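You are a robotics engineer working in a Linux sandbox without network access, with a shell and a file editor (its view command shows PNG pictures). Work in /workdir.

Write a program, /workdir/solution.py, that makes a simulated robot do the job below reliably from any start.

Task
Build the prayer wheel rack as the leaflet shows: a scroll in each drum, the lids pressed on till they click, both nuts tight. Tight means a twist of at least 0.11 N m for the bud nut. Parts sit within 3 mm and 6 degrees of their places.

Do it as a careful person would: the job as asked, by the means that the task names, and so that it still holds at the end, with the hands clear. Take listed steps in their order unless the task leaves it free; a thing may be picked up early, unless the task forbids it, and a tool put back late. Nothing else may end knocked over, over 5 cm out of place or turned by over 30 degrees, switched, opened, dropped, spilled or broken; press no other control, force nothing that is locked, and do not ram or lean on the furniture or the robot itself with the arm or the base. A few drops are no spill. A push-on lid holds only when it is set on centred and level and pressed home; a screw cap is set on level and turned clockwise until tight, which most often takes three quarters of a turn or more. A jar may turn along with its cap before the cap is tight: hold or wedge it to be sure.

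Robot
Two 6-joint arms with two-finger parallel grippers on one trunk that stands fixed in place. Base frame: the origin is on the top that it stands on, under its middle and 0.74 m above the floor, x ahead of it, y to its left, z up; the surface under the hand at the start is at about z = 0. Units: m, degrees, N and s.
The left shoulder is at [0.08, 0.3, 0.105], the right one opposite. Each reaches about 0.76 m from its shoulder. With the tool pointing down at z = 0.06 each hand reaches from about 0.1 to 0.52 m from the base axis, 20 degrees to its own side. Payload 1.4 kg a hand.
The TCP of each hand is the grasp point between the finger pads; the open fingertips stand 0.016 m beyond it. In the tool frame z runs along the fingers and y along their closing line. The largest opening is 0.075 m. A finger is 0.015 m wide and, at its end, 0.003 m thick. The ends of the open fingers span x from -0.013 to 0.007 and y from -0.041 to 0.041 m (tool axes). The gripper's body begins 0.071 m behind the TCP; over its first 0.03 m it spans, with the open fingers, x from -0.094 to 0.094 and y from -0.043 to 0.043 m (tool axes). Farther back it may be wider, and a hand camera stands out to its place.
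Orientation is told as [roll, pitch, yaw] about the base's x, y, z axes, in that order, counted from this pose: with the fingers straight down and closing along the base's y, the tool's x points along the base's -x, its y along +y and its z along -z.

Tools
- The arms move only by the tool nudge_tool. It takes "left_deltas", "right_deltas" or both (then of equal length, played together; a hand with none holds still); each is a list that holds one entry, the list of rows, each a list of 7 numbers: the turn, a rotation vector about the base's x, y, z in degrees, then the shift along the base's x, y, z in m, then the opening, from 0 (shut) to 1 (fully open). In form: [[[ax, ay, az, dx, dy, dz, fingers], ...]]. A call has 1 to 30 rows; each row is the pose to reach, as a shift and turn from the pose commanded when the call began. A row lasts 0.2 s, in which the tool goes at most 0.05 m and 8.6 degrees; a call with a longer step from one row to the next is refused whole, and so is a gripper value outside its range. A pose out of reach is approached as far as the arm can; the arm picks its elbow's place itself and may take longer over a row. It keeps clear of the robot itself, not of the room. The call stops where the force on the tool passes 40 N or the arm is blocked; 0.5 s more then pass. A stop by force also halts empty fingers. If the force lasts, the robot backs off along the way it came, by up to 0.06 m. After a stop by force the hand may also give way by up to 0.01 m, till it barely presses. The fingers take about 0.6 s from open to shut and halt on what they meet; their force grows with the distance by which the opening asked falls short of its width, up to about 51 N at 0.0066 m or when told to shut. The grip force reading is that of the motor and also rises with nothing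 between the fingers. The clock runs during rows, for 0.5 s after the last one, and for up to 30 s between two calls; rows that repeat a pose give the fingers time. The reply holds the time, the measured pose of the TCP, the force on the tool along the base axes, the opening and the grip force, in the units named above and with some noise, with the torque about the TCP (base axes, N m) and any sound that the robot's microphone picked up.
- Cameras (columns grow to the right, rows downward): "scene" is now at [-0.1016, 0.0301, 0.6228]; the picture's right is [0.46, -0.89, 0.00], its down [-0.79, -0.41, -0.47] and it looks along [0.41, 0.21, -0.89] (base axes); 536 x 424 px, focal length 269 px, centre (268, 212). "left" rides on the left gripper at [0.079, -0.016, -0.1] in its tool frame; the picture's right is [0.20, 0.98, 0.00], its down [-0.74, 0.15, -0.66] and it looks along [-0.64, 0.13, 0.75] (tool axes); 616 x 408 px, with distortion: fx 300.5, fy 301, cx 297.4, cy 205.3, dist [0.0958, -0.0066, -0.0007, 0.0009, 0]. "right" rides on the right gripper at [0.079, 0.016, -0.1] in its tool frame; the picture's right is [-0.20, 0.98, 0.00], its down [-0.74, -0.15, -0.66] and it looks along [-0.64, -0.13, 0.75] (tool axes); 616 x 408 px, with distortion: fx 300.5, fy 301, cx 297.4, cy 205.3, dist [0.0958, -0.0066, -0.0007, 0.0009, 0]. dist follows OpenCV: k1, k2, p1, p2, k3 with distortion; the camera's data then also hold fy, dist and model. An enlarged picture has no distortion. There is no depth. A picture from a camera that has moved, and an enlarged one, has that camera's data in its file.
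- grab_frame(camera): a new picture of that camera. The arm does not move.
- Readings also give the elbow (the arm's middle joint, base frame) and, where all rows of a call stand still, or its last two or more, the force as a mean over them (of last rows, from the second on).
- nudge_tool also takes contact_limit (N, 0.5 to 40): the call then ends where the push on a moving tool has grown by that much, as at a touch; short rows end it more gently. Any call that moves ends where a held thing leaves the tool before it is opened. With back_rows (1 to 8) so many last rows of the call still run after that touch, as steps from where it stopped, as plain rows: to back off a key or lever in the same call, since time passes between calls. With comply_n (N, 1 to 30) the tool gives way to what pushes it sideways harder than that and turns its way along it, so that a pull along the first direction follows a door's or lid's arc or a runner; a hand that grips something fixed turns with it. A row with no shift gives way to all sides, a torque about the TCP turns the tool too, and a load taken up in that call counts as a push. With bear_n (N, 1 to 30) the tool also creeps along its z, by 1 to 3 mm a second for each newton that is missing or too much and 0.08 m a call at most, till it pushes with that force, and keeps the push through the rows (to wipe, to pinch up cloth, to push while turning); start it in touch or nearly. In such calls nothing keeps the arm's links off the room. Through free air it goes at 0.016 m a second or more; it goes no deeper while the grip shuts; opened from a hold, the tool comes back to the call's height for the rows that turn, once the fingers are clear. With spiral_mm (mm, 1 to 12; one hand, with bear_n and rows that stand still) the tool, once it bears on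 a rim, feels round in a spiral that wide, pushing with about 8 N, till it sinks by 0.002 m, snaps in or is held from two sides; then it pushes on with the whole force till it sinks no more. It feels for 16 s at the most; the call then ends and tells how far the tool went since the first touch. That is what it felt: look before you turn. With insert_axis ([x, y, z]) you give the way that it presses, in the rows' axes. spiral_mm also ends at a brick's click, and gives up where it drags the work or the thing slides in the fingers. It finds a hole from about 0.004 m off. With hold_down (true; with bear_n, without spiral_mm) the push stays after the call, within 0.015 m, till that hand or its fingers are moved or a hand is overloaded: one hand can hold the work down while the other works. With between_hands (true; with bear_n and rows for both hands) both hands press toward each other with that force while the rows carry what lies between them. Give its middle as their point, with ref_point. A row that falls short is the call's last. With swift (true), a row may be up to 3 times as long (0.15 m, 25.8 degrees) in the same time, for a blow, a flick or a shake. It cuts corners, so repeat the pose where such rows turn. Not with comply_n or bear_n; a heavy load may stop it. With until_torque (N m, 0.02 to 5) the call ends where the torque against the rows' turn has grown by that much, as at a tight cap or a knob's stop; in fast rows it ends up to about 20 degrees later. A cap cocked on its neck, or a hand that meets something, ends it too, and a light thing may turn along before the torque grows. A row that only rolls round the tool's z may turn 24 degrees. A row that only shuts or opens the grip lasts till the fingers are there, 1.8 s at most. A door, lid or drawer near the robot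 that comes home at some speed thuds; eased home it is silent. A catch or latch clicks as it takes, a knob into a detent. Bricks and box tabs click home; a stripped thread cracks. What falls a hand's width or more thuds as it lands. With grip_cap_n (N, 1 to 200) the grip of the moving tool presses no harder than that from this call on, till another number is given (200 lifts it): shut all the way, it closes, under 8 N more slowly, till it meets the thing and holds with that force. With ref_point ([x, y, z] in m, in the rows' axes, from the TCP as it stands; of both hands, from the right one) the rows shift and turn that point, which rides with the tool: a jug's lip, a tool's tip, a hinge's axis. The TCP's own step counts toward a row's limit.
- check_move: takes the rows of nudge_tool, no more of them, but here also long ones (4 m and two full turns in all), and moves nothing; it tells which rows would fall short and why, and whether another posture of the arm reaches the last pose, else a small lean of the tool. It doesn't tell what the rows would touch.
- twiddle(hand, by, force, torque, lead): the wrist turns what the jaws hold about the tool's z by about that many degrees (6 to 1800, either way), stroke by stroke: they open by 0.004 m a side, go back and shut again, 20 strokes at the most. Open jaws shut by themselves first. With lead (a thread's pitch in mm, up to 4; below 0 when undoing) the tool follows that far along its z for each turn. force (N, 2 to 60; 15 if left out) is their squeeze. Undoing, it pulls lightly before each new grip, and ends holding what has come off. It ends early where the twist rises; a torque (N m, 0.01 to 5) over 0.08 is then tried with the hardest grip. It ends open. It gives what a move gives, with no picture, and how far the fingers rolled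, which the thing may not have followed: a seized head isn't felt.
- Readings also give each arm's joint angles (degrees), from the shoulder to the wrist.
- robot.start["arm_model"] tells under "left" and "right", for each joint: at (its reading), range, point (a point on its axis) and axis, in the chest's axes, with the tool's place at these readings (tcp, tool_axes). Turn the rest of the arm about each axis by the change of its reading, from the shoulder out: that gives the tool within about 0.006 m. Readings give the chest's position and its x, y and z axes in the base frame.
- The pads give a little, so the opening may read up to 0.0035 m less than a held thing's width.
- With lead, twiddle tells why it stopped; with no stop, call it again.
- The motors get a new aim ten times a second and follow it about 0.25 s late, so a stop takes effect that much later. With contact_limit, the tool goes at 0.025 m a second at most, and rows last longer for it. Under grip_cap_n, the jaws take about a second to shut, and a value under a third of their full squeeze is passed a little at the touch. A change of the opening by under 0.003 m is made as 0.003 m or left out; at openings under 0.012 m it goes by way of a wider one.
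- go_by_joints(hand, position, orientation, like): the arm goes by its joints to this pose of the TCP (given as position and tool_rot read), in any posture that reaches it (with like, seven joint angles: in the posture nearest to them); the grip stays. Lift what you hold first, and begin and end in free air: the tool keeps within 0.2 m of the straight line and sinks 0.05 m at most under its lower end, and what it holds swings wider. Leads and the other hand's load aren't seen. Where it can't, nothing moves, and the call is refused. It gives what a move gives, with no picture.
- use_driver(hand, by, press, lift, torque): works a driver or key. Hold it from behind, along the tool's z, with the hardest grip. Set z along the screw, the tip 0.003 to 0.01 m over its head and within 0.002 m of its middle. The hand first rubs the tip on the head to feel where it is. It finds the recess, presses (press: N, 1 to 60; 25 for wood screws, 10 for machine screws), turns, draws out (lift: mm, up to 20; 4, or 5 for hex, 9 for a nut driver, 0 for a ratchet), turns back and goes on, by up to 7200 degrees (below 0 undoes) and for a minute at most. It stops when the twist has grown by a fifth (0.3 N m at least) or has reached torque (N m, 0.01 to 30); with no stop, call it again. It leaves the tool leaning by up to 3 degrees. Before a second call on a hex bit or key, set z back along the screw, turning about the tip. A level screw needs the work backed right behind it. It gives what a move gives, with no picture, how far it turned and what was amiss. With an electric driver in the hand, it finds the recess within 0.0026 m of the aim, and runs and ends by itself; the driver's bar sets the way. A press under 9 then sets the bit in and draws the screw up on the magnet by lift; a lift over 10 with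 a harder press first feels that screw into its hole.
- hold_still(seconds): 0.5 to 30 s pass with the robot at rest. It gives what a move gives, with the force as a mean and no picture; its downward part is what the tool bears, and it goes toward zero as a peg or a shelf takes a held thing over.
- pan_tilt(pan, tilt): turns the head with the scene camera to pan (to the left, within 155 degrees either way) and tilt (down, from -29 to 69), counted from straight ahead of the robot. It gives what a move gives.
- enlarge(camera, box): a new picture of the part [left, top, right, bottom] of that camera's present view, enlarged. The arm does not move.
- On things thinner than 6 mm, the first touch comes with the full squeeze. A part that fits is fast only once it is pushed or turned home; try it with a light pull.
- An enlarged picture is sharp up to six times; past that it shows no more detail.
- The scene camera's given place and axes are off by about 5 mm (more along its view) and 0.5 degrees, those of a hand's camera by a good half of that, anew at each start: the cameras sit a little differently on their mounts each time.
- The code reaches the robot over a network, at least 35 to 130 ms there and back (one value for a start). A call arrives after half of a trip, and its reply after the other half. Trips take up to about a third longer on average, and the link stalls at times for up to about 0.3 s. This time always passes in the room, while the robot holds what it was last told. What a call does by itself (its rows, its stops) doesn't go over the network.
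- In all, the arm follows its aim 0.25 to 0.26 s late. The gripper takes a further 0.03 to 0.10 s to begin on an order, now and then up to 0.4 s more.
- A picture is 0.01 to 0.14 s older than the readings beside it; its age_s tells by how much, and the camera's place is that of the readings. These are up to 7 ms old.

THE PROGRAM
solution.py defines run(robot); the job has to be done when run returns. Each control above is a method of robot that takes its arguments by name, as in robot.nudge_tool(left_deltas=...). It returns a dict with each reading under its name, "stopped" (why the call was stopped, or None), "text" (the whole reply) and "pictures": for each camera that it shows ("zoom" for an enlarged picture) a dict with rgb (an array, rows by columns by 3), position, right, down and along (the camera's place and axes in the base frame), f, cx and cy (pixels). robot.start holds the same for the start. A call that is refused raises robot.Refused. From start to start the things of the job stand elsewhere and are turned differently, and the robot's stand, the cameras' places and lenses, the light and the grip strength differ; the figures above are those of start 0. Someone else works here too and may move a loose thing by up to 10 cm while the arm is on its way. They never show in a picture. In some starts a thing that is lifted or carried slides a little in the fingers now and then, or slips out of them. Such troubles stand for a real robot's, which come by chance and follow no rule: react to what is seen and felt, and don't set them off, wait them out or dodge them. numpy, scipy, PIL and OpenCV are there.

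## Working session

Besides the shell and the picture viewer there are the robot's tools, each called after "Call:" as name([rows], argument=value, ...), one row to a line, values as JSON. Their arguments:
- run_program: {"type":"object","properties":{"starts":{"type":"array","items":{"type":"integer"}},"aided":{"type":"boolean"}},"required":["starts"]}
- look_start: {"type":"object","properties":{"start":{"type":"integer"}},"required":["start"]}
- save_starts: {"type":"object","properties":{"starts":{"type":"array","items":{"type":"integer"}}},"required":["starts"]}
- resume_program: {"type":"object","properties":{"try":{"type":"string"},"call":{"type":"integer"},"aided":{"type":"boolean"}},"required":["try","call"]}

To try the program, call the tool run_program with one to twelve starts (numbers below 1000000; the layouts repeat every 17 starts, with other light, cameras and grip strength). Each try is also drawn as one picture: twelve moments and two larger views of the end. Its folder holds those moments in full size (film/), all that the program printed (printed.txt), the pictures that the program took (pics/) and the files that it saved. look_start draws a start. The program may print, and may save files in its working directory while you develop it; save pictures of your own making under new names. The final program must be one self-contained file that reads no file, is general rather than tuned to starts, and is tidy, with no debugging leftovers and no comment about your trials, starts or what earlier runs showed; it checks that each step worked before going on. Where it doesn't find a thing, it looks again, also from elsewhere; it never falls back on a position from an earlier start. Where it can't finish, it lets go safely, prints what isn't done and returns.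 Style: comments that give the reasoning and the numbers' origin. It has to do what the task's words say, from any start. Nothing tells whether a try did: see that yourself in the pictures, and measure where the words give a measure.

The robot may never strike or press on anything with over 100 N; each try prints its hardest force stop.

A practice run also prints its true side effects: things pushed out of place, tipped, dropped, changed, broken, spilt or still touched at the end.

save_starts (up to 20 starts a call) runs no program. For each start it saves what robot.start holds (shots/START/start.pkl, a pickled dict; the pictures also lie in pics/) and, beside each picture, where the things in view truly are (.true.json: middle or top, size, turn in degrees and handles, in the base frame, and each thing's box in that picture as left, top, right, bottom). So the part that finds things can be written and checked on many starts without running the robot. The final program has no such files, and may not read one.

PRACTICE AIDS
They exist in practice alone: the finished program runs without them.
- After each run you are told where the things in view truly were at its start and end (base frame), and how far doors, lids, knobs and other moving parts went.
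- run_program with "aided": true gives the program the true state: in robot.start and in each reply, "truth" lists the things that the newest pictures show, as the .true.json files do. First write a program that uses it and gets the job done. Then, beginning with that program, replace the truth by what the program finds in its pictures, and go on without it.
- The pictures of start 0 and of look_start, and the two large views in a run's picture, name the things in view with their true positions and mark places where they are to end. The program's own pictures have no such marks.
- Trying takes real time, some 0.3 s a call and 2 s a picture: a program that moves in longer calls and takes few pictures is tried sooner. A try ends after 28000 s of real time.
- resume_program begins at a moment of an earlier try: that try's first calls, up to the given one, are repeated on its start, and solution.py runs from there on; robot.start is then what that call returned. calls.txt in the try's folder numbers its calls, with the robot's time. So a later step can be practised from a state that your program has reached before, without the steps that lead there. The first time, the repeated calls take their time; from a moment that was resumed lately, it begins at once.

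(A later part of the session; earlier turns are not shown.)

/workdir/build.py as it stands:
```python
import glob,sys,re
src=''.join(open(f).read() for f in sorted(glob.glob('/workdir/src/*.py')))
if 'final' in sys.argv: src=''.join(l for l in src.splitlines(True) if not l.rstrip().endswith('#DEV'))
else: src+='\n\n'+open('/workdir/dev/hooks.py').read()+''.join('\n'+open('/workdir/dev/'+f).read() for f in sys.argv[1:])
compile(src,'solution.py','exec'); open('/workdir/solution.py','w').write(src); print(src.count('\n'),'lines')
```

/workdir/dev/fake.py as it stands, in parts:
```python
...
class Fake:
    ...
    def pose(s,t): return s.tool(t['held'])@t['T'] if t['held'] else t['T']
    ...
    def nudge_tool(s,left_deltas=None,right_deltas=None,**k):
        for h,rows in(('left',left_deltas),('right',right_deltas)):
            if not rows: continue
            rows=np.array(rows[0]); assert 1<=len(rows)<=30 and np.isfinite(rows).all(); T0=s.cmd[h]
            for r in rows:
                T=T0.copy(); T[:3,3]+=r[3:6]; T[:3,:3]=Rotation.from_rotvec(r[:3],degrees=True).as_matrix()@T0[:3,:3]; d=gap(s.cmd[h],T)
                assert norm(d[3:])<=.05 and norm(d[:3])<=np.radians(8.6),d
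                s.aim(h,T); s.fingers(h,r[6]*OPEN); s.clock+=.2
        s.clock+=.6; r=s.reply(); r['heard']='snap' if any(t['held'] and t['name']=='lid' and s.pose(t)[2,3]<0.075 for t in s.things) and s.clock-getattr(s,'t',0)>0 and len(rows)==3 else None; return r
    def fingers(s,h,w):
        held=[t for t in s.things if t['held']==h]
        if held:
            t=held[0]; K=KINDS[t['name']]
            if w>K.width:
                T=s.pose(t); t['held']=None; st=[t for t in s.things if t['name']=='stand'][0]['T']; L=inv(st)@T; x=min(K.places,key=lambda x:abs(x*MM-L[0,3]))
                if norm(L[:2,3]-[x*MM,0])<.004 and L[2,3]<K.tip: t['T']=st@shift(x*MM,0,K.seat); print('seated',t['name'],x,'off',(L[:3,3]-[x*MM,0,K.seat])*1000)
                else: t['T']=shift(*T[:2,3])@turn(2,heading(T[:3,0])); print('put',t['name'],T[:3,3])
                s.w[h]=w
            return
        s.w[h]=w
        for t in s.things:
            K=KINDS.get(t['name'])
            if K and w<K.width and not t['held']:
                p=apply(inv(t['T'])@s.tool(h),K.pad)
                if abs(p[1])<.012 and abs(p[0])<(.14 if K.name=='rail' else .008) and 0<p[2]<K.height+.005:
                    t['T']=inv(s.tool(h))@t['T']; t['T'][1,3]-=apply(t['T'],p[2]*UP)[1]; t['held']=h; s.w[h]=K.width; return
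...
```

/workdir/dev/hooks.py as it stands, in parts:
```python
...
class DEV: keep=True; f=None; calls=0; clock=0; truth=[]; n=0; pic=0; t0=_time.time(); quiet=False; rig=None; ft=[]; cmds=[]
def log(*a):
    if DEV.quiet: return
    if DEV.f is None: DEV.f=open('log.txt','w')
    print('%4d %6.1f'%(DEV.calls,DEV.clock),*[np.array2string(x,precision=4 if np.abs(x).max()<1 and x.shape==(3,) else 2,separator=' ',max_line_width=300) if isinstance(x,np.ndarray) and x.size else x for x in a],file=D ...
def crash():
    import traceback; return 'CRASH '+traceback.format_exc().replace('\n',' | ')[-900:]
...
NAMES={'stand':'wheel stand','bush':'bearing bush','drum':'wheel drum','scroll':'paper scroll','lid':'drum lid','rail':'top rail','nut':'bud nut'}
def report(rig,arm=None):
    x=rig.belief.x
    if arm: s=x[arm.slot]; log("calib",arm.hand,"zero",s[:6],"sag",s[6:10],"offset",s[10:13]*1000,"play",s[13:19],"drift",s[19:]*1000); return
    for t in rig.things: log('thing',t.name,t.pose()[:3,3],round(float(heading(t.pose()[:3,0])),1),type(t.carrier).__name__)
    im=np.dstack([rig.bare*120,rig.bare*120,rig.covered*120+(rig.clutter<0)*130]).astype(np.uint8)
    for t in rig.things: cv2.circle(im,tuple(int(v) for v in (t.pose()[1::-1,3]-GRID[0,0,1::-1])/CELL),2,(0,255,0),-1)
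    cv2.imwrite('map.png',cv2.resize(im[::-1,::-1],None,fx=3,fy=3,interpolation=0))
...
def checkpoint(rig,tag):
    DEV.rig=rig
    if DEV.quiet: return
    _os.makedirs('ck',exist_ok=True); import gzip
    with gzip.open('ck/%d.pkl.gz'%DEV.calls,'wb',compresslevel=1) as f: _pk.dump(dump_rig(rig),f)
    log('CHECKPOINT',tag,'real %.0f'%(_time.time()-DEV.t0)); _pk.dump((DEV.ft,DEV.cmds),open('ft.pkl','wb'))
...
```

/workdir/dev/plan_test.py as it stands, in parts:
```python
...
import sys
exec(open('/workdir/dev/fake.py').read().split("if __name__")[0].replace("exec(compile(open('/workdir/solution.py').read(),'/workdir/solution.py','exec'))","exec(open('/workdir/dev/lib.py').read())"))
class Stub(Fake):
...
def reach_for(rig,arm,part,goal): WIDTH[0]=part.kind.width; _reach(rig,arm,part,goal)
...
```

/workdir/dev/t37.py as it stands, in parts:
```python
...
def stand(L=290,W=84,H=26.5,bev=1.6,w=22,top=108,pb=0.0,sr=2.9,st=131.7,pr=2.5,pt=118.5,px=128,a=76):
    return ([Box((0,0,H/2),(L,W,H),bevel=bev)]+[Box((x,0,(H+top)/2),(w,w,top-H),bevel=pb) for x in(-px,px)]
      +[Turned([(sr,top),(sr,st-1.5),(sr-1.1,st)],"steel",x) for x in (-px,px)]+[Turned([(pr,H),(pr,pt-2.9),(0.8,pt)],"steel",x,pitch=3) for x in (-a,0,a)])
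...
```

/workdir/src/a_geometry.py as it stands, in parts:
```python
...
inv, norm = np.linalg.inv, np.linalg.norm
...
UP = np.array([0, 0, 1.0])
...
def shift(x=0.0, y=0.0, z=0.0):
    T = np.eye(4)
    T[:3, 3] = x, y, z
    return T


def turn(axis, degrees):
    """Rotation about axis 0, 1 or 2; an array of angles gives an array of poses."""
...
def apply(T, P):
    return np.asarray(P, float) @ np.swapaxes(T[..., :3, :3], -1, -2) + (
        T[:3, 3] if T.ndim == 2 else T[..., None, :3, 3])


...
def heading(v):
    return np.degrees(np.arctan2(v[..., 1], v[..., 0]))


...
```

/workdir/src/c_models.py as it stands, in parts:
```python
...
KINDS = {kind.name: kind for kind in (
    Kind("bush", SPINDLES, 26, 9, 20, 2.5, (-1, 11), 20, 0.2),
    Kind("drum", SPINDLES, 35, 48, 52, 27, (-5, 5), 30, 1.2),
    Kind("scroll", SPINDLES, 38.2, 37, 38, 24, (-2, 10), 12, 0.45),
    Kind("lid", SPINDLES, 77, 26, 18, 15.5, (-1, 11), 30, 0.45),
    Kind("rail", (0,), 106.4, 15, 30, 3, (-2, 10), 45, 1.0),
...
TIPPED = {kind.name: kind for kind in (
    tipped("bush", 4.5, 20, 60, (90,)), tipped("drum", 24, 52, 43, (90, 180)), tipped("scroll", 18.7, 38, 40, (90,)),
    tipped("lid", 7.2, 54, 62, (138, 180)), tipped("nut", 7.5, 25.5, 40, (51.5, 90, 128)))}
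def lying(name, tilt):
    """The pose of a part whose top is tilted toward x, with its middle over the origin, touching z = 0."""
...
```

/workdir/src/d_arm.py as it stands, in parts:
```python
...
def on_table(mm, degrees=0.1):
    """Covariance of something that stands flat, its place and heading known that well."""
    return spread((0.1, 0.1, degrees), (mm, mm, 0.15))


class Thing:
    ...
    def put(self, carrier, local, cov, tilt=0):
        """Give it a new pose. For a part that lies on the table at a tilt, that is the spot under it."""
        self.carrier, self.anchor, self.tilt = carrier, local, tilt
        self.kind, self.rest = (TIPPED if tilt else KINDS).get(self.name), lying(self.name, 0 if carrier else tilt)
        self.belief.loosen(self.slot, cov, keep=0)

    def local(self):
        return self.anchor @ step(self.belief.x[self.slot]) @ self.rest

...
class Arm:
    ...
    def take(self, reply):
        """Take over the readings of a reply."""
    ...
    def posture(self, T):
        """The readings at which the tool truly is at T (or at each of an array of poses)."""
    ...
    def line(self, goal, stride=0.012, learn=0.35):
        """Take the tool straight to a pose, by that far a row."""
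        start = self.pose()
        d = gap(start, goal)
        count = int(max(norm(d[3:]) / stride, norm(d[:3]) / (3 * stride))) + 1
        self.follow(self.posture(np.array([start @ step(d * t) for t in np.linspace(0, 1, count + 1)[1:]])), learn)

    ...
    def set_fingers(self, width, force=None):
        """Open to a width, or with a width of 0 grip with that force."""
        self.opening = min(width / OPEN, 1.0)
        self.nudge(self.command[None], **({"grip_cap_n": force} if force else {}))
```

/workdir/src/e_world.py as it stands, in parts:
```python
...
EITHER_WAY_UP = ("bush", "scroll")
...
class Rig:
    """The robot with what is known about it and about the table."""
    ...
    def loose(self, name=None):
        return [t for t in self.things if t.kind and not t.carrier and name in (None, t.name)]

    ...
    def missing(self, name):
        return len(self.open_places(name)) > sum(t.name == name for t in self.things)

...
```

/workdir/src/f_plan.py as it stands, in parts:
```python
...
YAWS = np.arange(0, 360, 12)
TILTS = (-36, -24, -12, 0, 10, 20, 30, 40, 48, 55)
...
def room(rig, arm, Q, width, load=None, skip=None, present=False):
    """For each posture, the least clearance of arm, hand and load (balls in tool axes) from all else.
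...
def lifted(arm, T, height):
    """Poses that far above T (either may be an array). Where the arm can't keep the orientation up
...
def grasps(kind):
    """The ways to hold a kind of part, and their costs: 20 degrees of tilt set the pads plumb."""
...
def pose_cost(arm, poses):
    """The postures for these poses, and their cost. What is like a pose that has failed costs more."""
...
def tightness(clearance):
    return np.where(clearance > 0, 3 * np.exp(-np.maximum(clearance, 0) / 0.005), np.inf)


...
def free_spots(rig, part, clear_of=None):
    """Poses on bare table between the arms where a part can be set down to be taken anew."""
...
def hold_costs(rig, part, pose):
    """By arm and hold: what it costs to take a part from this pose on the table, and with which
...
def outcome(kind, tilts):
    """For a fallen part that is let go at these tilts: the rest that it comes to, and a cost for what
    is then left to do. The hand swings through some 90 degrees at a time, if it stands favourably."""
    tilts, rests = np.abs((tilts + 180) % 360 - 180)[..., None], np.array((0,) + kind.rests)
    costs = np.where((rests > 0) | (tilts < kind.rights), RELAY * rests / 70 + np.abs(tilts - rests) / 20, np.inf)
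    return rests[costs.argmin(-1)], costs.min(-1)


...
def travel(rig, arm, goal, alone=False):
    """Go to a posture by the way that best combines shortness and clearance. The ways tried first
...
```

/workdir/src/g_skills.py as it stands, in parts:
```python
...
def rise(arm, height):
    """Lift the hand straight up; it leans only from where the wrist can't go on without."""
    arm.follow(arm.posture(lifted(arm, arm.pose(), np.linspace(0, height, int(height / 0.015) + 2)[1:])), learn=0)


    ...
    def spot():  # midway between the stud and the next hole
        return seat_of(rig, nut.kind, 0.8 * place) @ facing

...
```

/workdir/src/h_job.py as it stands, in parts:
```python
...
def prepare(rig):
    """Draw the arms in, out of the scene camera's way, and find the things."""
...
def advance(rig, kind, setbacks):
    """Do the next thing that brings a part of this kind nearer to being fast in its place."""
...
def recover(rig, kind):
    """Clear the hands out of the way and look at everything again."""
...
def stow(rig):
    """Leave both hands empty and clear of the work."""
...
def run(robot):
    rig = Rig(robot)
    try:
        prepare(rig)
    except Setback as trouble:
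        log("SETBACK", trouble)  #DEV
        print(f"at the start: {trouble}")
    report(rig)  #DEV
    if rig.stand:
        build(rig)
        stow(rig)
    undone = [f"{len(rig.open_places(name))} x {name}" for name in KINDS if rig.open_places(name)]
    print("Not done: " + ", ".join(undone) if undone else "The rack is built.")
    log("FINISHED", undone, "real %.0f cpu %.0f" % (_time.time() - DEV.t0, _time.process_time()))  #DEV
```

```bash
cd /workdir; cat > dev/x_fall.py <<'E'
TESTS={0:[('nut',84,0.01),('drum',84,0.01),('bush',84,0.005),('lid',115,0.01),('scroll',84,0.01)],
       1:[('drum',140,0.02),('lid',150,0.02),('nut',30,0.12),('bush',0,'stand'),('scroll',50,0.1)]}
def spill(rig,name,tilt,height):
    best=None
    for part in rig.loose(name):
        if part.tilt: continue
        take_,facing=hold_costs(rig,part,part.pose()); holds=grasps(part.kind)[0]
        c=take_+np.array([(t+40)/8 for t in TILTS]+[9]*(len(holds)-len(TILTS)))*(tilt>60)
        a,g=np.unravel_index(c.argmin(),c.shape)
        if best is None or c.min()<best[0]: best=c.min(),part,rig.arms[a],holds[g],facing[a,g]
    _,part,arm,hold,facing=best
    take(rig,arm,part,hold,facing)
    spots=free_spots(rig,part) if height!='stand' else [rig.stand.pose()@shift(x,0.02*s,0.026) for x in (-0.04,0.04) for s in (-1,1)]
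    for extra in (0,0.01,0.02,0.04,0.06,0.08,0.1):
        poses=np.array([shift(z=extra+(height if height!='stand' else 0.01))@spot@turn(2,y)@lying(name,s*tilt)@inv(part.local()) for spot in spots for y in YAWS for s in (1,-1)])
        Q,cost=pose_cost(arm,poses); ok=np.isfinite(cost); cost[ok]+=tightness(room(rig,arm,Q[ok],part.kind.width+0.02)-0.003)
        if np.isfinite(cost.min()): break
    T=poses[cost.argmin()]; log('SPILL',name,tilt,height,extra,cost.min(),T[:3,3])
    travel(rig,arm,arm.posture(lifted(arm,T,0.05))); arm.line(T); arm.set_fingers(part.kind.width+0.02); rise(arm,0.05); arm.set_fingers(0,20)
    return part.kind
def show_truth(name):
    for t in DEV.truth:
        if t['name']==NAMES[name]: log('TRUTH',{k:v for k,v in t.items() if k!='box'})
def run(robot):
    rig=Rig(robot); DEV.rig=rig; prepare(rig); report(rig)
    exercise(rig,TESTS[int(rig.stand.pose()[1,3]*1e9>-1e99 and _os.getcwd()[-1] in '02468')])
def exercise(rig,tests):
    for name,tilt,height in tests:
        checkpoint(rig,'before spill '+name)
        try: spill(rig,name,tilt,height)
        except Exception as e: log('SETBACK in spill',crash())
        mend(rig,name)
    stow(rig); log('FINISHED')
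def mend(rig,name):
    kind=KINDS[name]; troubled=True; checkpoint(rig,'spilled '+name)
    for k in range(6):
        try:
            if troubled: recover(rig,kind)
            troubled=False; show_truth(name); checkpoint(rig,'mend '+name)
            if rig.missing(name): log('MISSING',name); break
            if not any(p.tilt for p in rig.loose(name)) and not any(a.load for a in rig.arms):
                for p in [p for p in rig.loose(name) if p.doubtful]:
                    c,f=hold_costs(rig,p,p.pose()); a,g=np.unravel_index(c.argmin(),c.shape); arm=rig.arms[a]
                    reach_for(rig,arm,p,lambda height=0.0: shift(z=height)@p.pose()@f[a,g]@grasps(kind)[0][g]); rise(arm,0.08); arm.aim=None
                log('MENDED',name); show_truth(name); break
            advance(rig,kind,0)
        except (Setback,ValueError,IndexError) as trouble:
            log('SETBACK',trouble,'' if isinstance(trouble,Setback) else crash()); troubled=True
E
python - <<'E'
s=open('/workdir/dev/fake.py').read()
s=s.replace("""                else: t['T']=shift(*T[:2,3])@turn(2,heading(T[:3,0])); print('put',t['name'],T[:3,3])""",
"""                else:
                    tl=np.degrees(np.arccos(np.clip(T[2,2],-1,1))); K2=TIPPED.get(t['name']); rest=0
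                    if K2: rest=int(outcome(K2,np.array([tl]))[0][0]) if tl>K2.rights+5 else 0
                    m=apply(T,K.height/2*UP); t['T']=shift(*m[:2])@turn(2,heading(T[:3,2] if rest else T[:3,0]))@lying(t['name'],rest); print('put',t['name'],m,'tilt %.0f rest'%tl,rest)""")
s=s.replace("""K=KINDS[t['name']]
            if w>K.width:""","""K=KINDS[t['name']]
            if w>s.w[h]:""")
s=s.replace("""            K=KINDS.get(t['name'])
            if K and w<K.width""","""            K=(TIPPED if t['T'][2,2]<0.9 and not t['held'] else KINDS).get(t['name'])
            if K and w<K.width""")
s=s.replace("""                if abs(p[1])<.012 and abs(p[0])<(.14 if K.name=='rail' else .008) and 0<p[2]<K.height+.005:""","""                if (abs(p[1])<.012 and abs(p[0])<.14 if K.name=='rail' else norm(p[:2])<.01) and -.003<p[2]<K.height+.005:""")
open('/workdir/dev/fake.py','w').write(s)
E
python build.py x_fall.py; export OMP_NUM_THREADS=1 OPENBLAS_NUM_THREADS=1; (timeout 550 python dev/fake.py 19 > /tmp/f19.txt 2>&1 &  timeout 550 python dev/fake.py 26 > /tmp/f26.txt 2>&1; wait); tail -20 /tmp/f19.txt /tmp/f26.txt; for n in 19 26; do grep -E "SPILL|SETBACK|MEND|MISSING|TURN|CONFIRM|set down|found.*tilt [1-9]|lost" fake/$n/log.txt | cut -c1-420; echo; done
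```

```text
2356 lines
  84   54.3 SPILL nut 84 0.01 0.04 0.06012461204081194 [0.3276 0.2357 0.0689]
  95   67.3 lost nut [0.3325 0.2441 0.1393]
 106   77.1 found nut [0.3326 0.24   0.0165] tilt 51.5 heading -121
 112   80.1 TURN nut [0.3326 0.24   0.0165] 51.5 left cost 0.83 take 0.66 slant 36 facing 0 end tilt 36
 112   80.1 TURN nut [0.3326 0.24   0.0165] 51.5 right cost 0.59 take 0.30 slant -12 facing 1 end tilt -12
 145   98.3 SETBACK the right hand doesn't come to rest at the nut 
 160  110.9 TURN nut [0.3324 0.241  0.017 ] 51.5 left cost 0.83 take 0.66 slant 36 facing 0 end tilt 36
 160  110.9 TURN nut [0.3324 0.241  0.017 ] 51.5 right cost 3.01 take 2.84 slant -6 facing 1 end tilt -6
 173  119.1 CONFIRM nut 51.5 [(np.float64(1.88), 51.5, -120, 1), (np.float64(1.88), 51.5, -120, 1), (np.float64(1.88), 51.5, -120, 1), (np.float64(1.24), 51.5, 114, 0)]
 191  130.9 set down nut [0.4204 0.0593 0.0106] off [ 0.41 -0.7  -2.87] tilt 0 rest 0.0 cost 0.24
 207  136.5 CONFIRM nut 0.0 [(np.float64(1.88), 0, 0, 1), (np.float64(1.39), 51.5, -166, 0), (np.float64(1.38), 51.5, -164, 0), (np.float64(1.38), 51.5, 106, 0)]
 217  141.7 MENDED nut
 238  159.5 SPILL drum 84 0.01 0 0.06705578430219492 [0.148  0.1612 0.0409]
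 247  168.5 lost drum [0.1524 0.1904 0.1092]
 256  177.5 found drum [0.151  0.1827 0.0269] tilt 90 heading -96
 262  180.5 TURN drum [0.151  0.1827 0.0269] 90 left cost 1.65 take 0.39 slant 66 facing 0 end tilt 42
 262  180.5 TURN drum [0.151  0.1827 0.0269] 90 right cost 2.05 take 0.09 slant -48 facing 1 end tilt -18
 273  187.9 CONFIRM drum 90 [(np.float64(1.89), 90, -96, 1), (np.float64(1.89), 90, -96, 1), (np.float64(1.83), 90, 84, 0), (np.float64(1.83), 90, 84, 0)]
 291  200.1 set down drum [ 0.3623 -0.001   0.03  ] off [ 2.54 -1.18 -0.7 ] tilt 18 rest 0 cost 1.04
 311  207.7 CONFIRM drum 0 [(np.float64(1.87), 0, 0, 1), (np.float64(1.76), 180, 0, 0)]
 321  212.9 MENDED drum
 342  229.7 SPILL bush 84 0.005 0.04 0.3669852827355619 [0.1754 0.1959 0.0594]
 351  238.5 lost bush [0.1808 0.2124 0.1147]
 363  248.5 found bush [0.1802 0.2094 0.01  ] tilt 90 heading 72
 368  251.5 TURN bush [0.1802 0.2094 0.01  ] 90 left cost 2.11 take 0.99 slant 60 facing 0 end tilt 42
 368  251.5 TURN bush [0.1802 0.2094 0.01  ] 90 right cost 4.23 take 0.21 slant 120 facing 0 end tilt 30
 379  258.1 CONFIRM bush 90 [(np.float64(1.84), 90, 72, 1), (np.float64(1.84), 90, 72, 1), (np.float64(1.84), 90, 72, 1)]
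 397  272.1 set down bush [ 0.15   -0.0004  0.0048] off [ 0.03 -0.44 -2.57] tilt 18 rest 0 cost 1.16
 413  279.9 CONFIRM bush 0 [(np.float64(1.87), 0, 0, 1), (np.float64(1.41), 90, -14, 0)]
 430  288.1 CONFIRM bush 0 [(np.float64(1.86), 90, 108, 0), (np.float64(1.86), 90, 108, 0)]
 430  288.1 found bush [0.1488 0.0028 0.01  ] tilt 90 heading 108
 430  288.1 SETBACK the bush lies another way up than it seemed from afar 
 443  299.1 TURN bush [0.1488 0.0028 0.01  ] 90 left cost 2.94 take 1.45 slant -48 facing 1 end tilt -30
 443  299.1 TURN bush [0.1488 0.0028 0.01  ] 90 right cost 2.20 take 0.53 slant 72 facing 0 end tilt 42
 454  306.9 CONFIRM bush 90 [(np.float64(1.86), 90, 108, 1), (np.float64(1.86), 90, 108, 1), (np.float64(1.86), 90, 108, 1)]
 472  317.3 set down bush [0.1793 0.2094 0.0037] off [-0.7  -0.6  -5.21] tilt 30 rest 0 cost 1.71
 488  322.9 CONFIRM bush 0 [(np.float64(1.87), 0, 0, 1)]
 506  330.9 MENDED bush
 526  348.3 SETBACK in spill CRASH self.nudge(self.command[None], **({"grip_cap_n": force} if force else {})) |     ~~~~~~~~~~^^^^^^^^^^^^^^^^^^^^^^^^^^^^^^^^^^^^^^^^^^^^^^^^^^^^^^^^^^^^^^^^ |   File "/workdir/solution.py", line 847, in nudge |     reply = self.rig.call("nudge_tool", **{self.hand + "_deltas": self.rows(commands)}, **options) |   File "/workdir/solution.py", line 992, in call |     reply = getattr(sel
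 542  363.1 MENDED lid
 560  372.7 SPILL scroll 84 0.01 0 0.08184405692279531 [0.1178 0.129  0.0377]
 571  385.3 lost scroll [0.1203 0.156  0.0925]
 580  394.1 found scroll [0.1204 0.1512 0.0194] tilt 90 heading 84
 586  397.1 TURN scroll [0.1204 0.1512 0.0194] 90 left cost 4.15 take 0.17 slant -102 facing 1 end tilt -12
 586  397.1 TURN scroll [0.1204 0.1512 0.0194] 90 right cost 3.97 take 0.05 slant 120 facing 0 end tilt 30
 600  406.7 CONFIRM scroll 90 [(np.float64(1.89), 90, 84, 1), (np.float64(1.89), 90, 84, 1), (np.float64(1.89), 90, 84, 1)]
 618  416.3 set down scroll [0.1209 0.001  0.018 ] off [ 0.84  1.05 -1.48] tilt 90 rest 90 cost 5.40
 623  418.9 TURN scroll [0.1206 0.0009 0.0193] 90 left cost 1.84 take 0.56 slant -48 facing 1 end tilt -36
 623  418.9 TURN scroll [0.1206 0.0009 0.0193] 90 right cost 2.22 take 0.30 slant 78 facing 0 end tilt 42
 639  433.5 CONFIRM scroll 90 [(np.float64(1.89), 90, 72, 1), (np.float64(1.89), 90, 72, 1)]
 659  448.1 set down scroll [0.2707 0.21   0.018 ] off [ 0.75 -0.05 -2.35] tilt -6 rest 0 cost 1.16
 663  450.7 lost scroll [0.2708 0.2099 0.0185]
 663  450.7 SETBACK the scroll isn't seen where it was 
 672  456.1 found scroll [0.2706 0.2101 0.0194] tilt 90 heading 61
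 677  459.1 TURN scroll [0.2706 0.2101 0.0194] 90 left cost 2.98 take 1.02 slant 78 facing 0 end tilt 42
 677  459.1 TURN scroll [0.2706 0.2101 0.0194] 90 right cost 4.60 take 0.63 slant 120 facing 0 end tilt 30
 688  463.5 CONFIRM scroll 90 [(np.float64(1.89), 90, 61, 1), (np.float64(1.89), 90, 61, 1)]
 706  476.5 set down scroll [0.2706 0.0593 0.0236] off [ 0.62 -0.73 -1.66] tilt 30 rest 0 cost 1.71
 725  490.5 CONFIRM scroll 0 [(np.float64(1.79), 0, 0, 1)]
 731  493.9 MENDED scroll

  82   49.7 SPILL drum 140 0.02 0.1 inf [0.4327 0.     0.1422]
  82   49.7 SETBACK in spill CRASH Traceback (most recent call last): |   File "/workdir/solution.py", line 2338, in exercise |     try: spill(rig,name,tilt,height) |          ~~~~~^^^^^^^^^^^^^^^^^^^^^^ |   File "/workdir/solution.py", line 2327, in spill |     travel(rig,arm,arm.posture(lifted(arm,T,0.05))); arm.line(T); arm.set_fingers(part.kind.width+0.02); rise(arm,0.05); arm.set_fingers(0,20) |     ~~~~~~^^^^^^
 104   67.7 set down drum [ 0.2399 -0.242   0.0233] off [-0.15 -2.24 -0.71] tilt 0 rest 0 cost 0.50
 109   70.3 MENDED drum
 125   82.1 SETBACK in spill CRASH self.nudge(self.command[None], **({"grip_cap_n": force} if force else {})) |     ~~~~~~~~~~^^^^^^^^^^^^^^^^^^^^^^^^^^^^^^^^^^^^^^^^^^^^^^^^^^^^^^^^^^^^^^^^ |   File "/workdir/solution.py", line 847, in nudge |     reply = self.rig.call("nudge_tool", **{self.hand + "_deltas": self.rows(commands)}, **options) |   File "/workdir/solution.py", line 992, in call |     reply = getattr(sel
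 139   92.3 MENDED lid
 157  100.1 SPILL nut 30 0.12 0 0.0006368847441353668 [ 0.3852 -0.0846  0.1389]
 166  109.9 lost nut [ 0.3931 -0.0945  0.1921]
 189  125.7 CONFIRM nut 0 [(np.float64(1.88), 0, 0, 1), (np.float64(1.38), 51.5, -108, 0), (np.float64(1.37), 51.5, 162, 0), (np.float64(1.36), 51.5, -121, 0)]
 199  130.9 MENDED nut
 220  144.3 SPILL bush 0 stand 0 1.2330701462834965 [0.3524 0.1889 0.0551]
 229  155.7 lost bush [0.3569 0.1879 0.0955]
 248  170.3 lost bush [0.334  0.1778 0.0305]
 248  170.3 SETBACK the bush isn't seen where it was 
 273  189.7 SETBACK the bush isn't where the move was planned 
 301  208.1 CONFIRM bush 0 []
 307  211.5 MENDED bush
 328  223.9 SPILL scroll 50 0.1 0 0.010727037564714702 [0.3764 0.0149 0.1364]
 337  231.7 lost scroll [0.3925 0.0331 0.1906]
 347  239.1 found scroll [0.3912 0.0307 0.0194] tilt 90 heading 48
 352  242.1 TURN scroll [0.3912 0.0307 0.0194] 90 left cost 2.11 take 0.80 slant 66 facing 0 end tilt 42
 352  242.1 TURN scroll [0.3912 0.0307 0.0194] 90 right cost 3.95 take 0.04 slant 114 facing 0 end tilt 24
 367  251.3 CONFIRM scroll 90 [(np.float64(1.87), 90, 48, 1), (np.float64(1.87), 90, 48, 1), (np.float64(1.87), 90, 48, 1)]
 389  265.1 set down scroll [ 0.4206 -0.0002  0.0205] off [ 0.68 -0.26 -2.74] tilt 18 rest 0 cost 1.22
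 393  267.7 lost scroll [ 0.4207 -0.0003  0.0185]
 393  267.7 SETBACK the scroll isn't seen where it was 
 401  275.1 found scroll [ 0.4208 -0.0023  0.0194] tilt 90 heading -23
 407  278.1 TURN scroll [ 0.4208 -0.0023  0.0194] 90 left cost 4.45 take 0.56 slant 102 facing 0 end tilt 12
 407  278.1 TURN scroll [ 0.4208 -0.0023  0.0194] 90 right cost 4.38 take 0.48 slant 108 facing 0 end tilt 18
 426  288.3 CONFIRM scroll 90 [(np.float64(1.89), 90, 157, 1), (np.float64(1.89), 90, -23, 1)]
 448  303.7 set down scroll [ 0.1506 -0.1495  0.0175] off [ 0.63  0.51 -1.8 ] tilt 90 rest 90 cost 5.23
 453  306.3 TURN scroll [ 0.1509 -0.1491  0.0193] 90 left cost 2.43 take 0.49 slant -54 facing 1 end tilt -30
 453  306.3 TURN scroll [ 0.1509 -0.1491  0.0193] 90 right cost 1.46 take 0.49 slant 60 facing 0 end tilt 42
 464  310.9 CONFIRM scroll 90 [(np.float64(1.88), 90, -36, 1), (np.float64(1.88), 90, 144, 1), (np.float64(1.29), 90, 54, 0), (np.float64(1.29), 90, 54, 0)]
 482  324.3 set down scroll [0.4208 0.0001 0.0187] off [ 0.82  0.18 -3.18] tilt 12 rest 0 cost 0.85
 486  326.9 lost scroll [0.4208 0.0002 0.0185]
 486  326.9 SETBACK the scroll isn't seen where it was 
 495  333.9 found scroll [ 0.4202 -0.0005  0.0194] tilt 90 heading 46
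 500  336.9 TURN scroll [ 0.4202 -0.0005  0.0194] 90 left cost 3.33 take 1.30 slant 78 facing 0 end tilt 42
 500  336.9 TURN scroll [ 0.4202 -0.0005  0.0194] 90 right cost 4.40 take 0.51 slant 102 facing 0 end tilt 12
 511  344.1 CONFIRM scroll 90 [(np.float64(1.88), 90, 46, 1), (np.float64(1.88), 90, 46, 1), (np.float64(1.88), 90, 46, 1)]
 537  355.3 SETBACK the left hand doesn't come to rest at the scroll 
 550  367.1 TURN scroll [ 0.4197 -0.0007  0.0193] 90 left cost 4.30 take 1.76 slant -66 facing 1 end tilt -30
 550  367.1 TURN scroll [ 0.4197 -0.0007  0.0193] 90 right cost 4.40 take 0.50 slant 102 facing 0 end tilt 12
 591  391.9 set down scroll [ 0.21   -0.0009  0.0229] off [ 0.04 -0.96 -2.27] tilt -30 rest 0 cost 2.37
 595  394.5 lost scroll [ 0.21   -0.001   0.0185]
 595  394.5 SETBACK the scroll isn't seen where it was 
 606  404.5 found scroll [ 0.21   -0.0009  0.0194] tilt 90 heading 36
 611  407.5 TURN scroll [ 0.21   -0.0009  0.0194] 90 left cost 2.17 take 0.74 slant 66 facing 0 end tilt 42
 611  407.5 TURN scroll [ 0.21   -0.0009  0.0194] 90 right cost 2.18 take 0.30 slant 78 facing 0 end tilt 42
 624  416.5 CONFIRM scroll 90 [(np.float64(1.87), 90, 36, 1), (np.float64(1.87), 90, 36, 1)]
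 642  429.7 set down scroll [ 0.1503 -0.1508  0.0219] off [ 0.31 -0.85 -2.49] tilt 24 rest 0 cost 1.26
 646  432.3 lost scroll [ 0.1503 -0.1508  0.0185]
 646  432.3 SETBACK the scroll isn't seen where it was 
tail: option used in invalid context -- 2
```

```bash
cd /workdir; cat > /tmp/e2.py <<'E'
import sys; sys.path.insert(0,'/workdir/dev'); from ed import *
sub('f_plan','''    tilts, rests = np.abs((tilts + 180) % 360 - 180)[..., None], np.array((0,) + kind.rests)
''','''    period = 180 if kind.name in EITHER_WAY_UP else 360
    tilts, rests = np.abs((tilts + period / 2) % period - period / 2)[..., None], np.array((0,) + kind.rests)
''')
s=open('/workdir/dev/x_fall.py').read()
s=s.replace("1:[('drum',140,0.02),('lid',150,0.02),('nut',30,0.12),('bush',0,'stand'),('scroll',50,0.1)]","1:[('nut',30,0.12),('bush',0,'stand'),('lid',60,0.12),('drum',85,0.01)]")
s=s.replace("        mend(rig,name)\n","""        if tilt==85:
            try:
                recover(rig,KINDS[name]); show_truth(name); p=[p for p in rig.loose(name) if p.tilt][0]; p.put(None,p.local()@inv(p.rest)@turn(2,180),on_table(2,2),p.tilt); p.doubtful=False
                advance(rig,KINDS[name],0)
            except Exception as e: log('SETBACK in flip',crash())
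        mend(rig,name)
""")
open('/workdir/dev/x_fall.py','w').write(s)
s=open('/workdir/dev/fake.py').read()
s=s.replace("and len(rows)==3 else","and len((left_deltas or right_deltas)[0])==3 else")
open('/workdir/dev/fake.py','w').write(s)
E
python /tmp/e2.py; python build.py x_fall.py; export OMP_NUM_THREADS=1 OPENBLAS_NUM_THREADS=1; (timeout 550 python dev/fake.py 19 > /tmp/f19.txt 2>&1 &  timeout 550 python dev/fake.py 26 > /tmp/f26.txt 2>&1; wait); cat /tmp/f19.txt /tmp/f26.txt | tail; for n in 19 26; do grep -E "SPILL|SETBACK|MEND|MISSING|CONFIRM|set down|found.*tilt [1-9]|lost" fake/$n/log.txt | sed 's/np.float64//g' | cut -c1-220 | awk '/SPILL (lid|drum 85|bush 0)/{p=1} p'; echo; done
```

```text
2362 lines
put scroll [0.151 0.18  0.033] tilt 84 rest 90
put scroll [ 0.12  -0.061  0.019] tilt 11 rest 0
clock 444 calls 658 real 82
put nut [ 0.387 -0.095  0.14 ] tilt 30 rest 0
put bush [0.354 0.186 0.041] tilt 0 rest 0
put lid [0.421 0.057 0.146] tilt 60 rest 0
put drum [ 0.329 -0.125  0.042] tilt 86 rest 90
put drum [ 0.361 -0.002  0.029] tilt 169 rest 90
put drum [ 0.24  -0.093  0.026] tilt 5 rest 0
clock 356 calls 479 real 71
 473  313.3 SPILL lid 115 0.01 0.08 0.1494187549551205 [ 0.118  -0.1306  0.1111]
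 482  323.9 lost lid [ 0.121  -0.1529  0.1802]
 493  333.7 found lid [ 0.1207 -0.1514  0.015 ] tilt 138 heading 96
 510  344.1 CONFIRM lid 138 [((1.88), 138, 96, 1), ((1.88), 138, 96, 1), ((1.88), 138, 96, 1)]
 528  356.7 set down lid [0.2408 0.2096 0.0247] off [ 0.74 -0.41 -1.48] tilt -54 rest 0 cost 3.38
 544  365.7 CONFIRM lid 0 [((1.89), 0, 0, 1)]
 550  369.1 MENDED lid
 571  381.7 SPILL scroll 84 0.01 0 0.09659875411550808 [0.1479 0.1597 0.0374]
 582  394.3 lost scroll [0.1519 0.1854 0.0936]
 592  403.1 found scroll [0.1509 0.1809 0.0194] tilt 90 heading 84
 608  413.9 CONFIRM scroll 90 [((1.88), 90, 84, 1), ((1.88), 90, 84, 1)]
 626  425.5 set down scroll [ 0.1202 -0.0605  0.0196] off [ 0.13 -0.47 -2.64] tilt -168 rest 0 cost 0.63
 642  431.5 CONFIRM scroll 0 [((1.89), 0, 0, 1)]
 652  436.5 MENDED scroll

 145   92.1 SPILL bush 0 stand 0 1.2281092944770429 [0.3523 0.1886 0.0554]
 154  103.3 lost bush [0.3574 0.1877 0.0963]
 173  117.7 lost bush [0.3334 0.1779 0.0305]
 173  117.7 SETBACK the bush isn't seen where it was 
 194  135.1 SETBACK the bush isn't where the move was planned 
 204  144.4 lost bush [0.2621 0.3199 0.0304]
 264  208.7 MISSING bush
 282  219.9 SPILL lid 60 0.12 0 0.012282679678003828 [0.4074 0.0459 0.1527]
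 291  227.7 lost lid [0.4222 0.0619 0.2138]
 317  245.1 CONFIRM lid 0 [((1.85), 0, 0, 1), ((1.69), 180, 0, 0)]
 323  248.5 MENDED lid
 341  258.3 SPILL drum 85 0.01 0 0.1097532326492614 [ 0.3204 -0.1035  0.0397]
 352  271.5 lost drum [ 0.3358 -0.1284  0.1136]
 361  279.7 found drum [ 0.3301 -0.1227  0.0269] tilt 90 heading 120
 394  300.9 set down drum [0.3617 0.0021 0.0296] off [1.98 2.38 0.77] tilt 12 rest 0 cost 1.03
 398  303.5 lost drum [0.362  0.0024 0.024 ]
 398  303.5 SETBACK in flip CRASH Traceback (most recent call last): |   File "/workdir/solution.py", line 2344, in exercise |     advance(rig,KINDS[name],0) |     ~~~~~~~^^^^^^^^^^^^^^^^^^^ |   File "/workdir/solution.p
 407  311.1 found drum [0.3608 0.0004 0.0269] tilt 90 heading -144
 425  323.5 CONFIRM drum 90 [((1.89), 90, -144, 1), ((1.89), 90, -144, 1), ((1.88), 90, 36, 0), ((1.88), 90, 36, 0)]
 447  337.9 set down drum [ 0.2409 -0.0917  0.026 ] off [ 0.99 -1.89 -0.55] tilt 6 rest 0 cost 0.37
 467  345.3 CONFIRM drum 0 [((1.86), 0, 0, 1), ((1.74), 180, 0, 0)]
 473  348.9 MENDED drum
```

Call:
run_program(starts=[121,128], aided=true)

```text
start 121: the program ran to its end; ended at 1017 s after 1138 calls; force stops 0; side effects: none; picture: runs/026_start121/film.png
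truly, at the start (base frame, m): wheel stand middle [0.29, -0.23, 0.066], turned -90.0 degrees; bearing bush middle [0.08, -0.088, 0.005], turned 145.0 degrees; wheel drum middle [0.129, -0.163, 0.024], turned 11.0 degrees; paper scroll middle [0.398, -0.124, 0.019], turned 126.0 degrees; bearing bush middle [0.374, 0.187, 0.005], turned -33.0 degrees; wheel drum middle [0.242, -0.011, 0.024], turned 130.0 degrees; paper scroll middle [0.334, -0.604, 0.019], turned 180.0 degrees; bearing bush middle [0.412, -0.23, 0.005], turned 46.0 degrees; wheel drum middle [0.349, -0.507, 0.024], turned -57.0 degrees; paper scroll middle [0.317, -0.43, 0.019], turned -20.0 degrees; top rail middle [0.202, -0.236, 0.008], turned -85.0 degrees; drum lid middle [0.184, 0.106, 0.013], turned 73.0 degrees; drum lid middle [0.037, -0.56, 0.013], turned -60.0 degrees; drum lid middle [0.163, -0.574, 0.013], turned -35.0 degrees; bud nut middle [0.315, 0.106, 0.014], turned 118.0 degrees; leaflet middle [0.575, -0.248, 0.133], turned -98.0 degrees
truly, at the end (base frame, m):

start 128: the program ran to its end; ended at 668 s after 1167 calls; force stops 0; side effects: none; picture: runs/026_start128/film.png
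truly, at the start (base frame, m): wheel stand middle [0.324, 0.155, 0.066], turned -163.0 degrees; bearing bush middle [0.259, 0.327, 0.005], turned 81.0 degrees; bearing bush middle [-0.002, 0.458, 0.005], turned -173.0 degrees; wheel drum middle [0.452, 0.339, 0.024], turned -170.0 degrees; paper scroll middle [0.363, -0.201, 0.019], turned -70.0 degrees; bearing bush middle [0.206, -0.298, 0.005], turned -87.0 degrees; wheel drum middle [0.119, -0.141, 0.024], turned -134.0 degrees; top rail middle [0.12, 0.077, 0.008], turned 92.0 degrees; drum lid middle [0.157, 0.305, 0.013], turned 135.0 degrees; drum lid middle [0.297, -0.039, 0.013], turned -62.0 degrees; drum lid middle [0.392, -0.366, 0.013], turned -1.0 degrees; bud nut middle [0.295, 0.422, 0.014], turned -104.0 degrees; bud nut middle [0.264, -0.186, 0.014], turned 67.0 degrees; lid middle [0.635, -0.43, 0.104], turned -90.0 degrees; lid middle [0.545, -0.53, 0.104], turned -90.0 degrees; ochre jar middle [0.635, -0.43, 0.054], turned -90.0 degrees
truly, at the end (base frame, m): wheel stand middle [0.324, 0.155, 0.066], turned -163.0 degrees; bearing bush middle [0.357, 0.186, 0.031], turned 85.0 degrees; bearing bush middle [-0.002, 0.458, 0.005], turned -173.0 degrees; wheel drum middle [0.452, 0.339, 0.024], turned -170.0 degrees; paper scroll middle [0.364, -0.203, 0.019], turned -70.0 degrees; wheel drum middle [0.36, 0.003, 0.024], turned 169.0 degrees; top rail middle [0.12, 0.077, 0.008], turned 92.0 degrees; drum lid middle [0.157, 0.305, 0.013], turned 135.0 degrees; drum lid middle [0.512, 0.12, 0.024], turned 166.0 degrees; drum lid middle [0.392, -0.366, 0.013], turned -1.0 degrees; bud nut middle [0.339, -0.179, 0.013], turned -4.0 degrees; bud nut middle [0.264, -0.186, 0.014], turned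 67.0 degrees; lid middle [0.545, -0.53, 0.104], turned -90.0 degrees; cinnabar jar middle [0.545, -0.53, 0.054], turned -90.0 degrees; lid middle [0.585, 0.61, 0.065], turned -90.0 degrees
```

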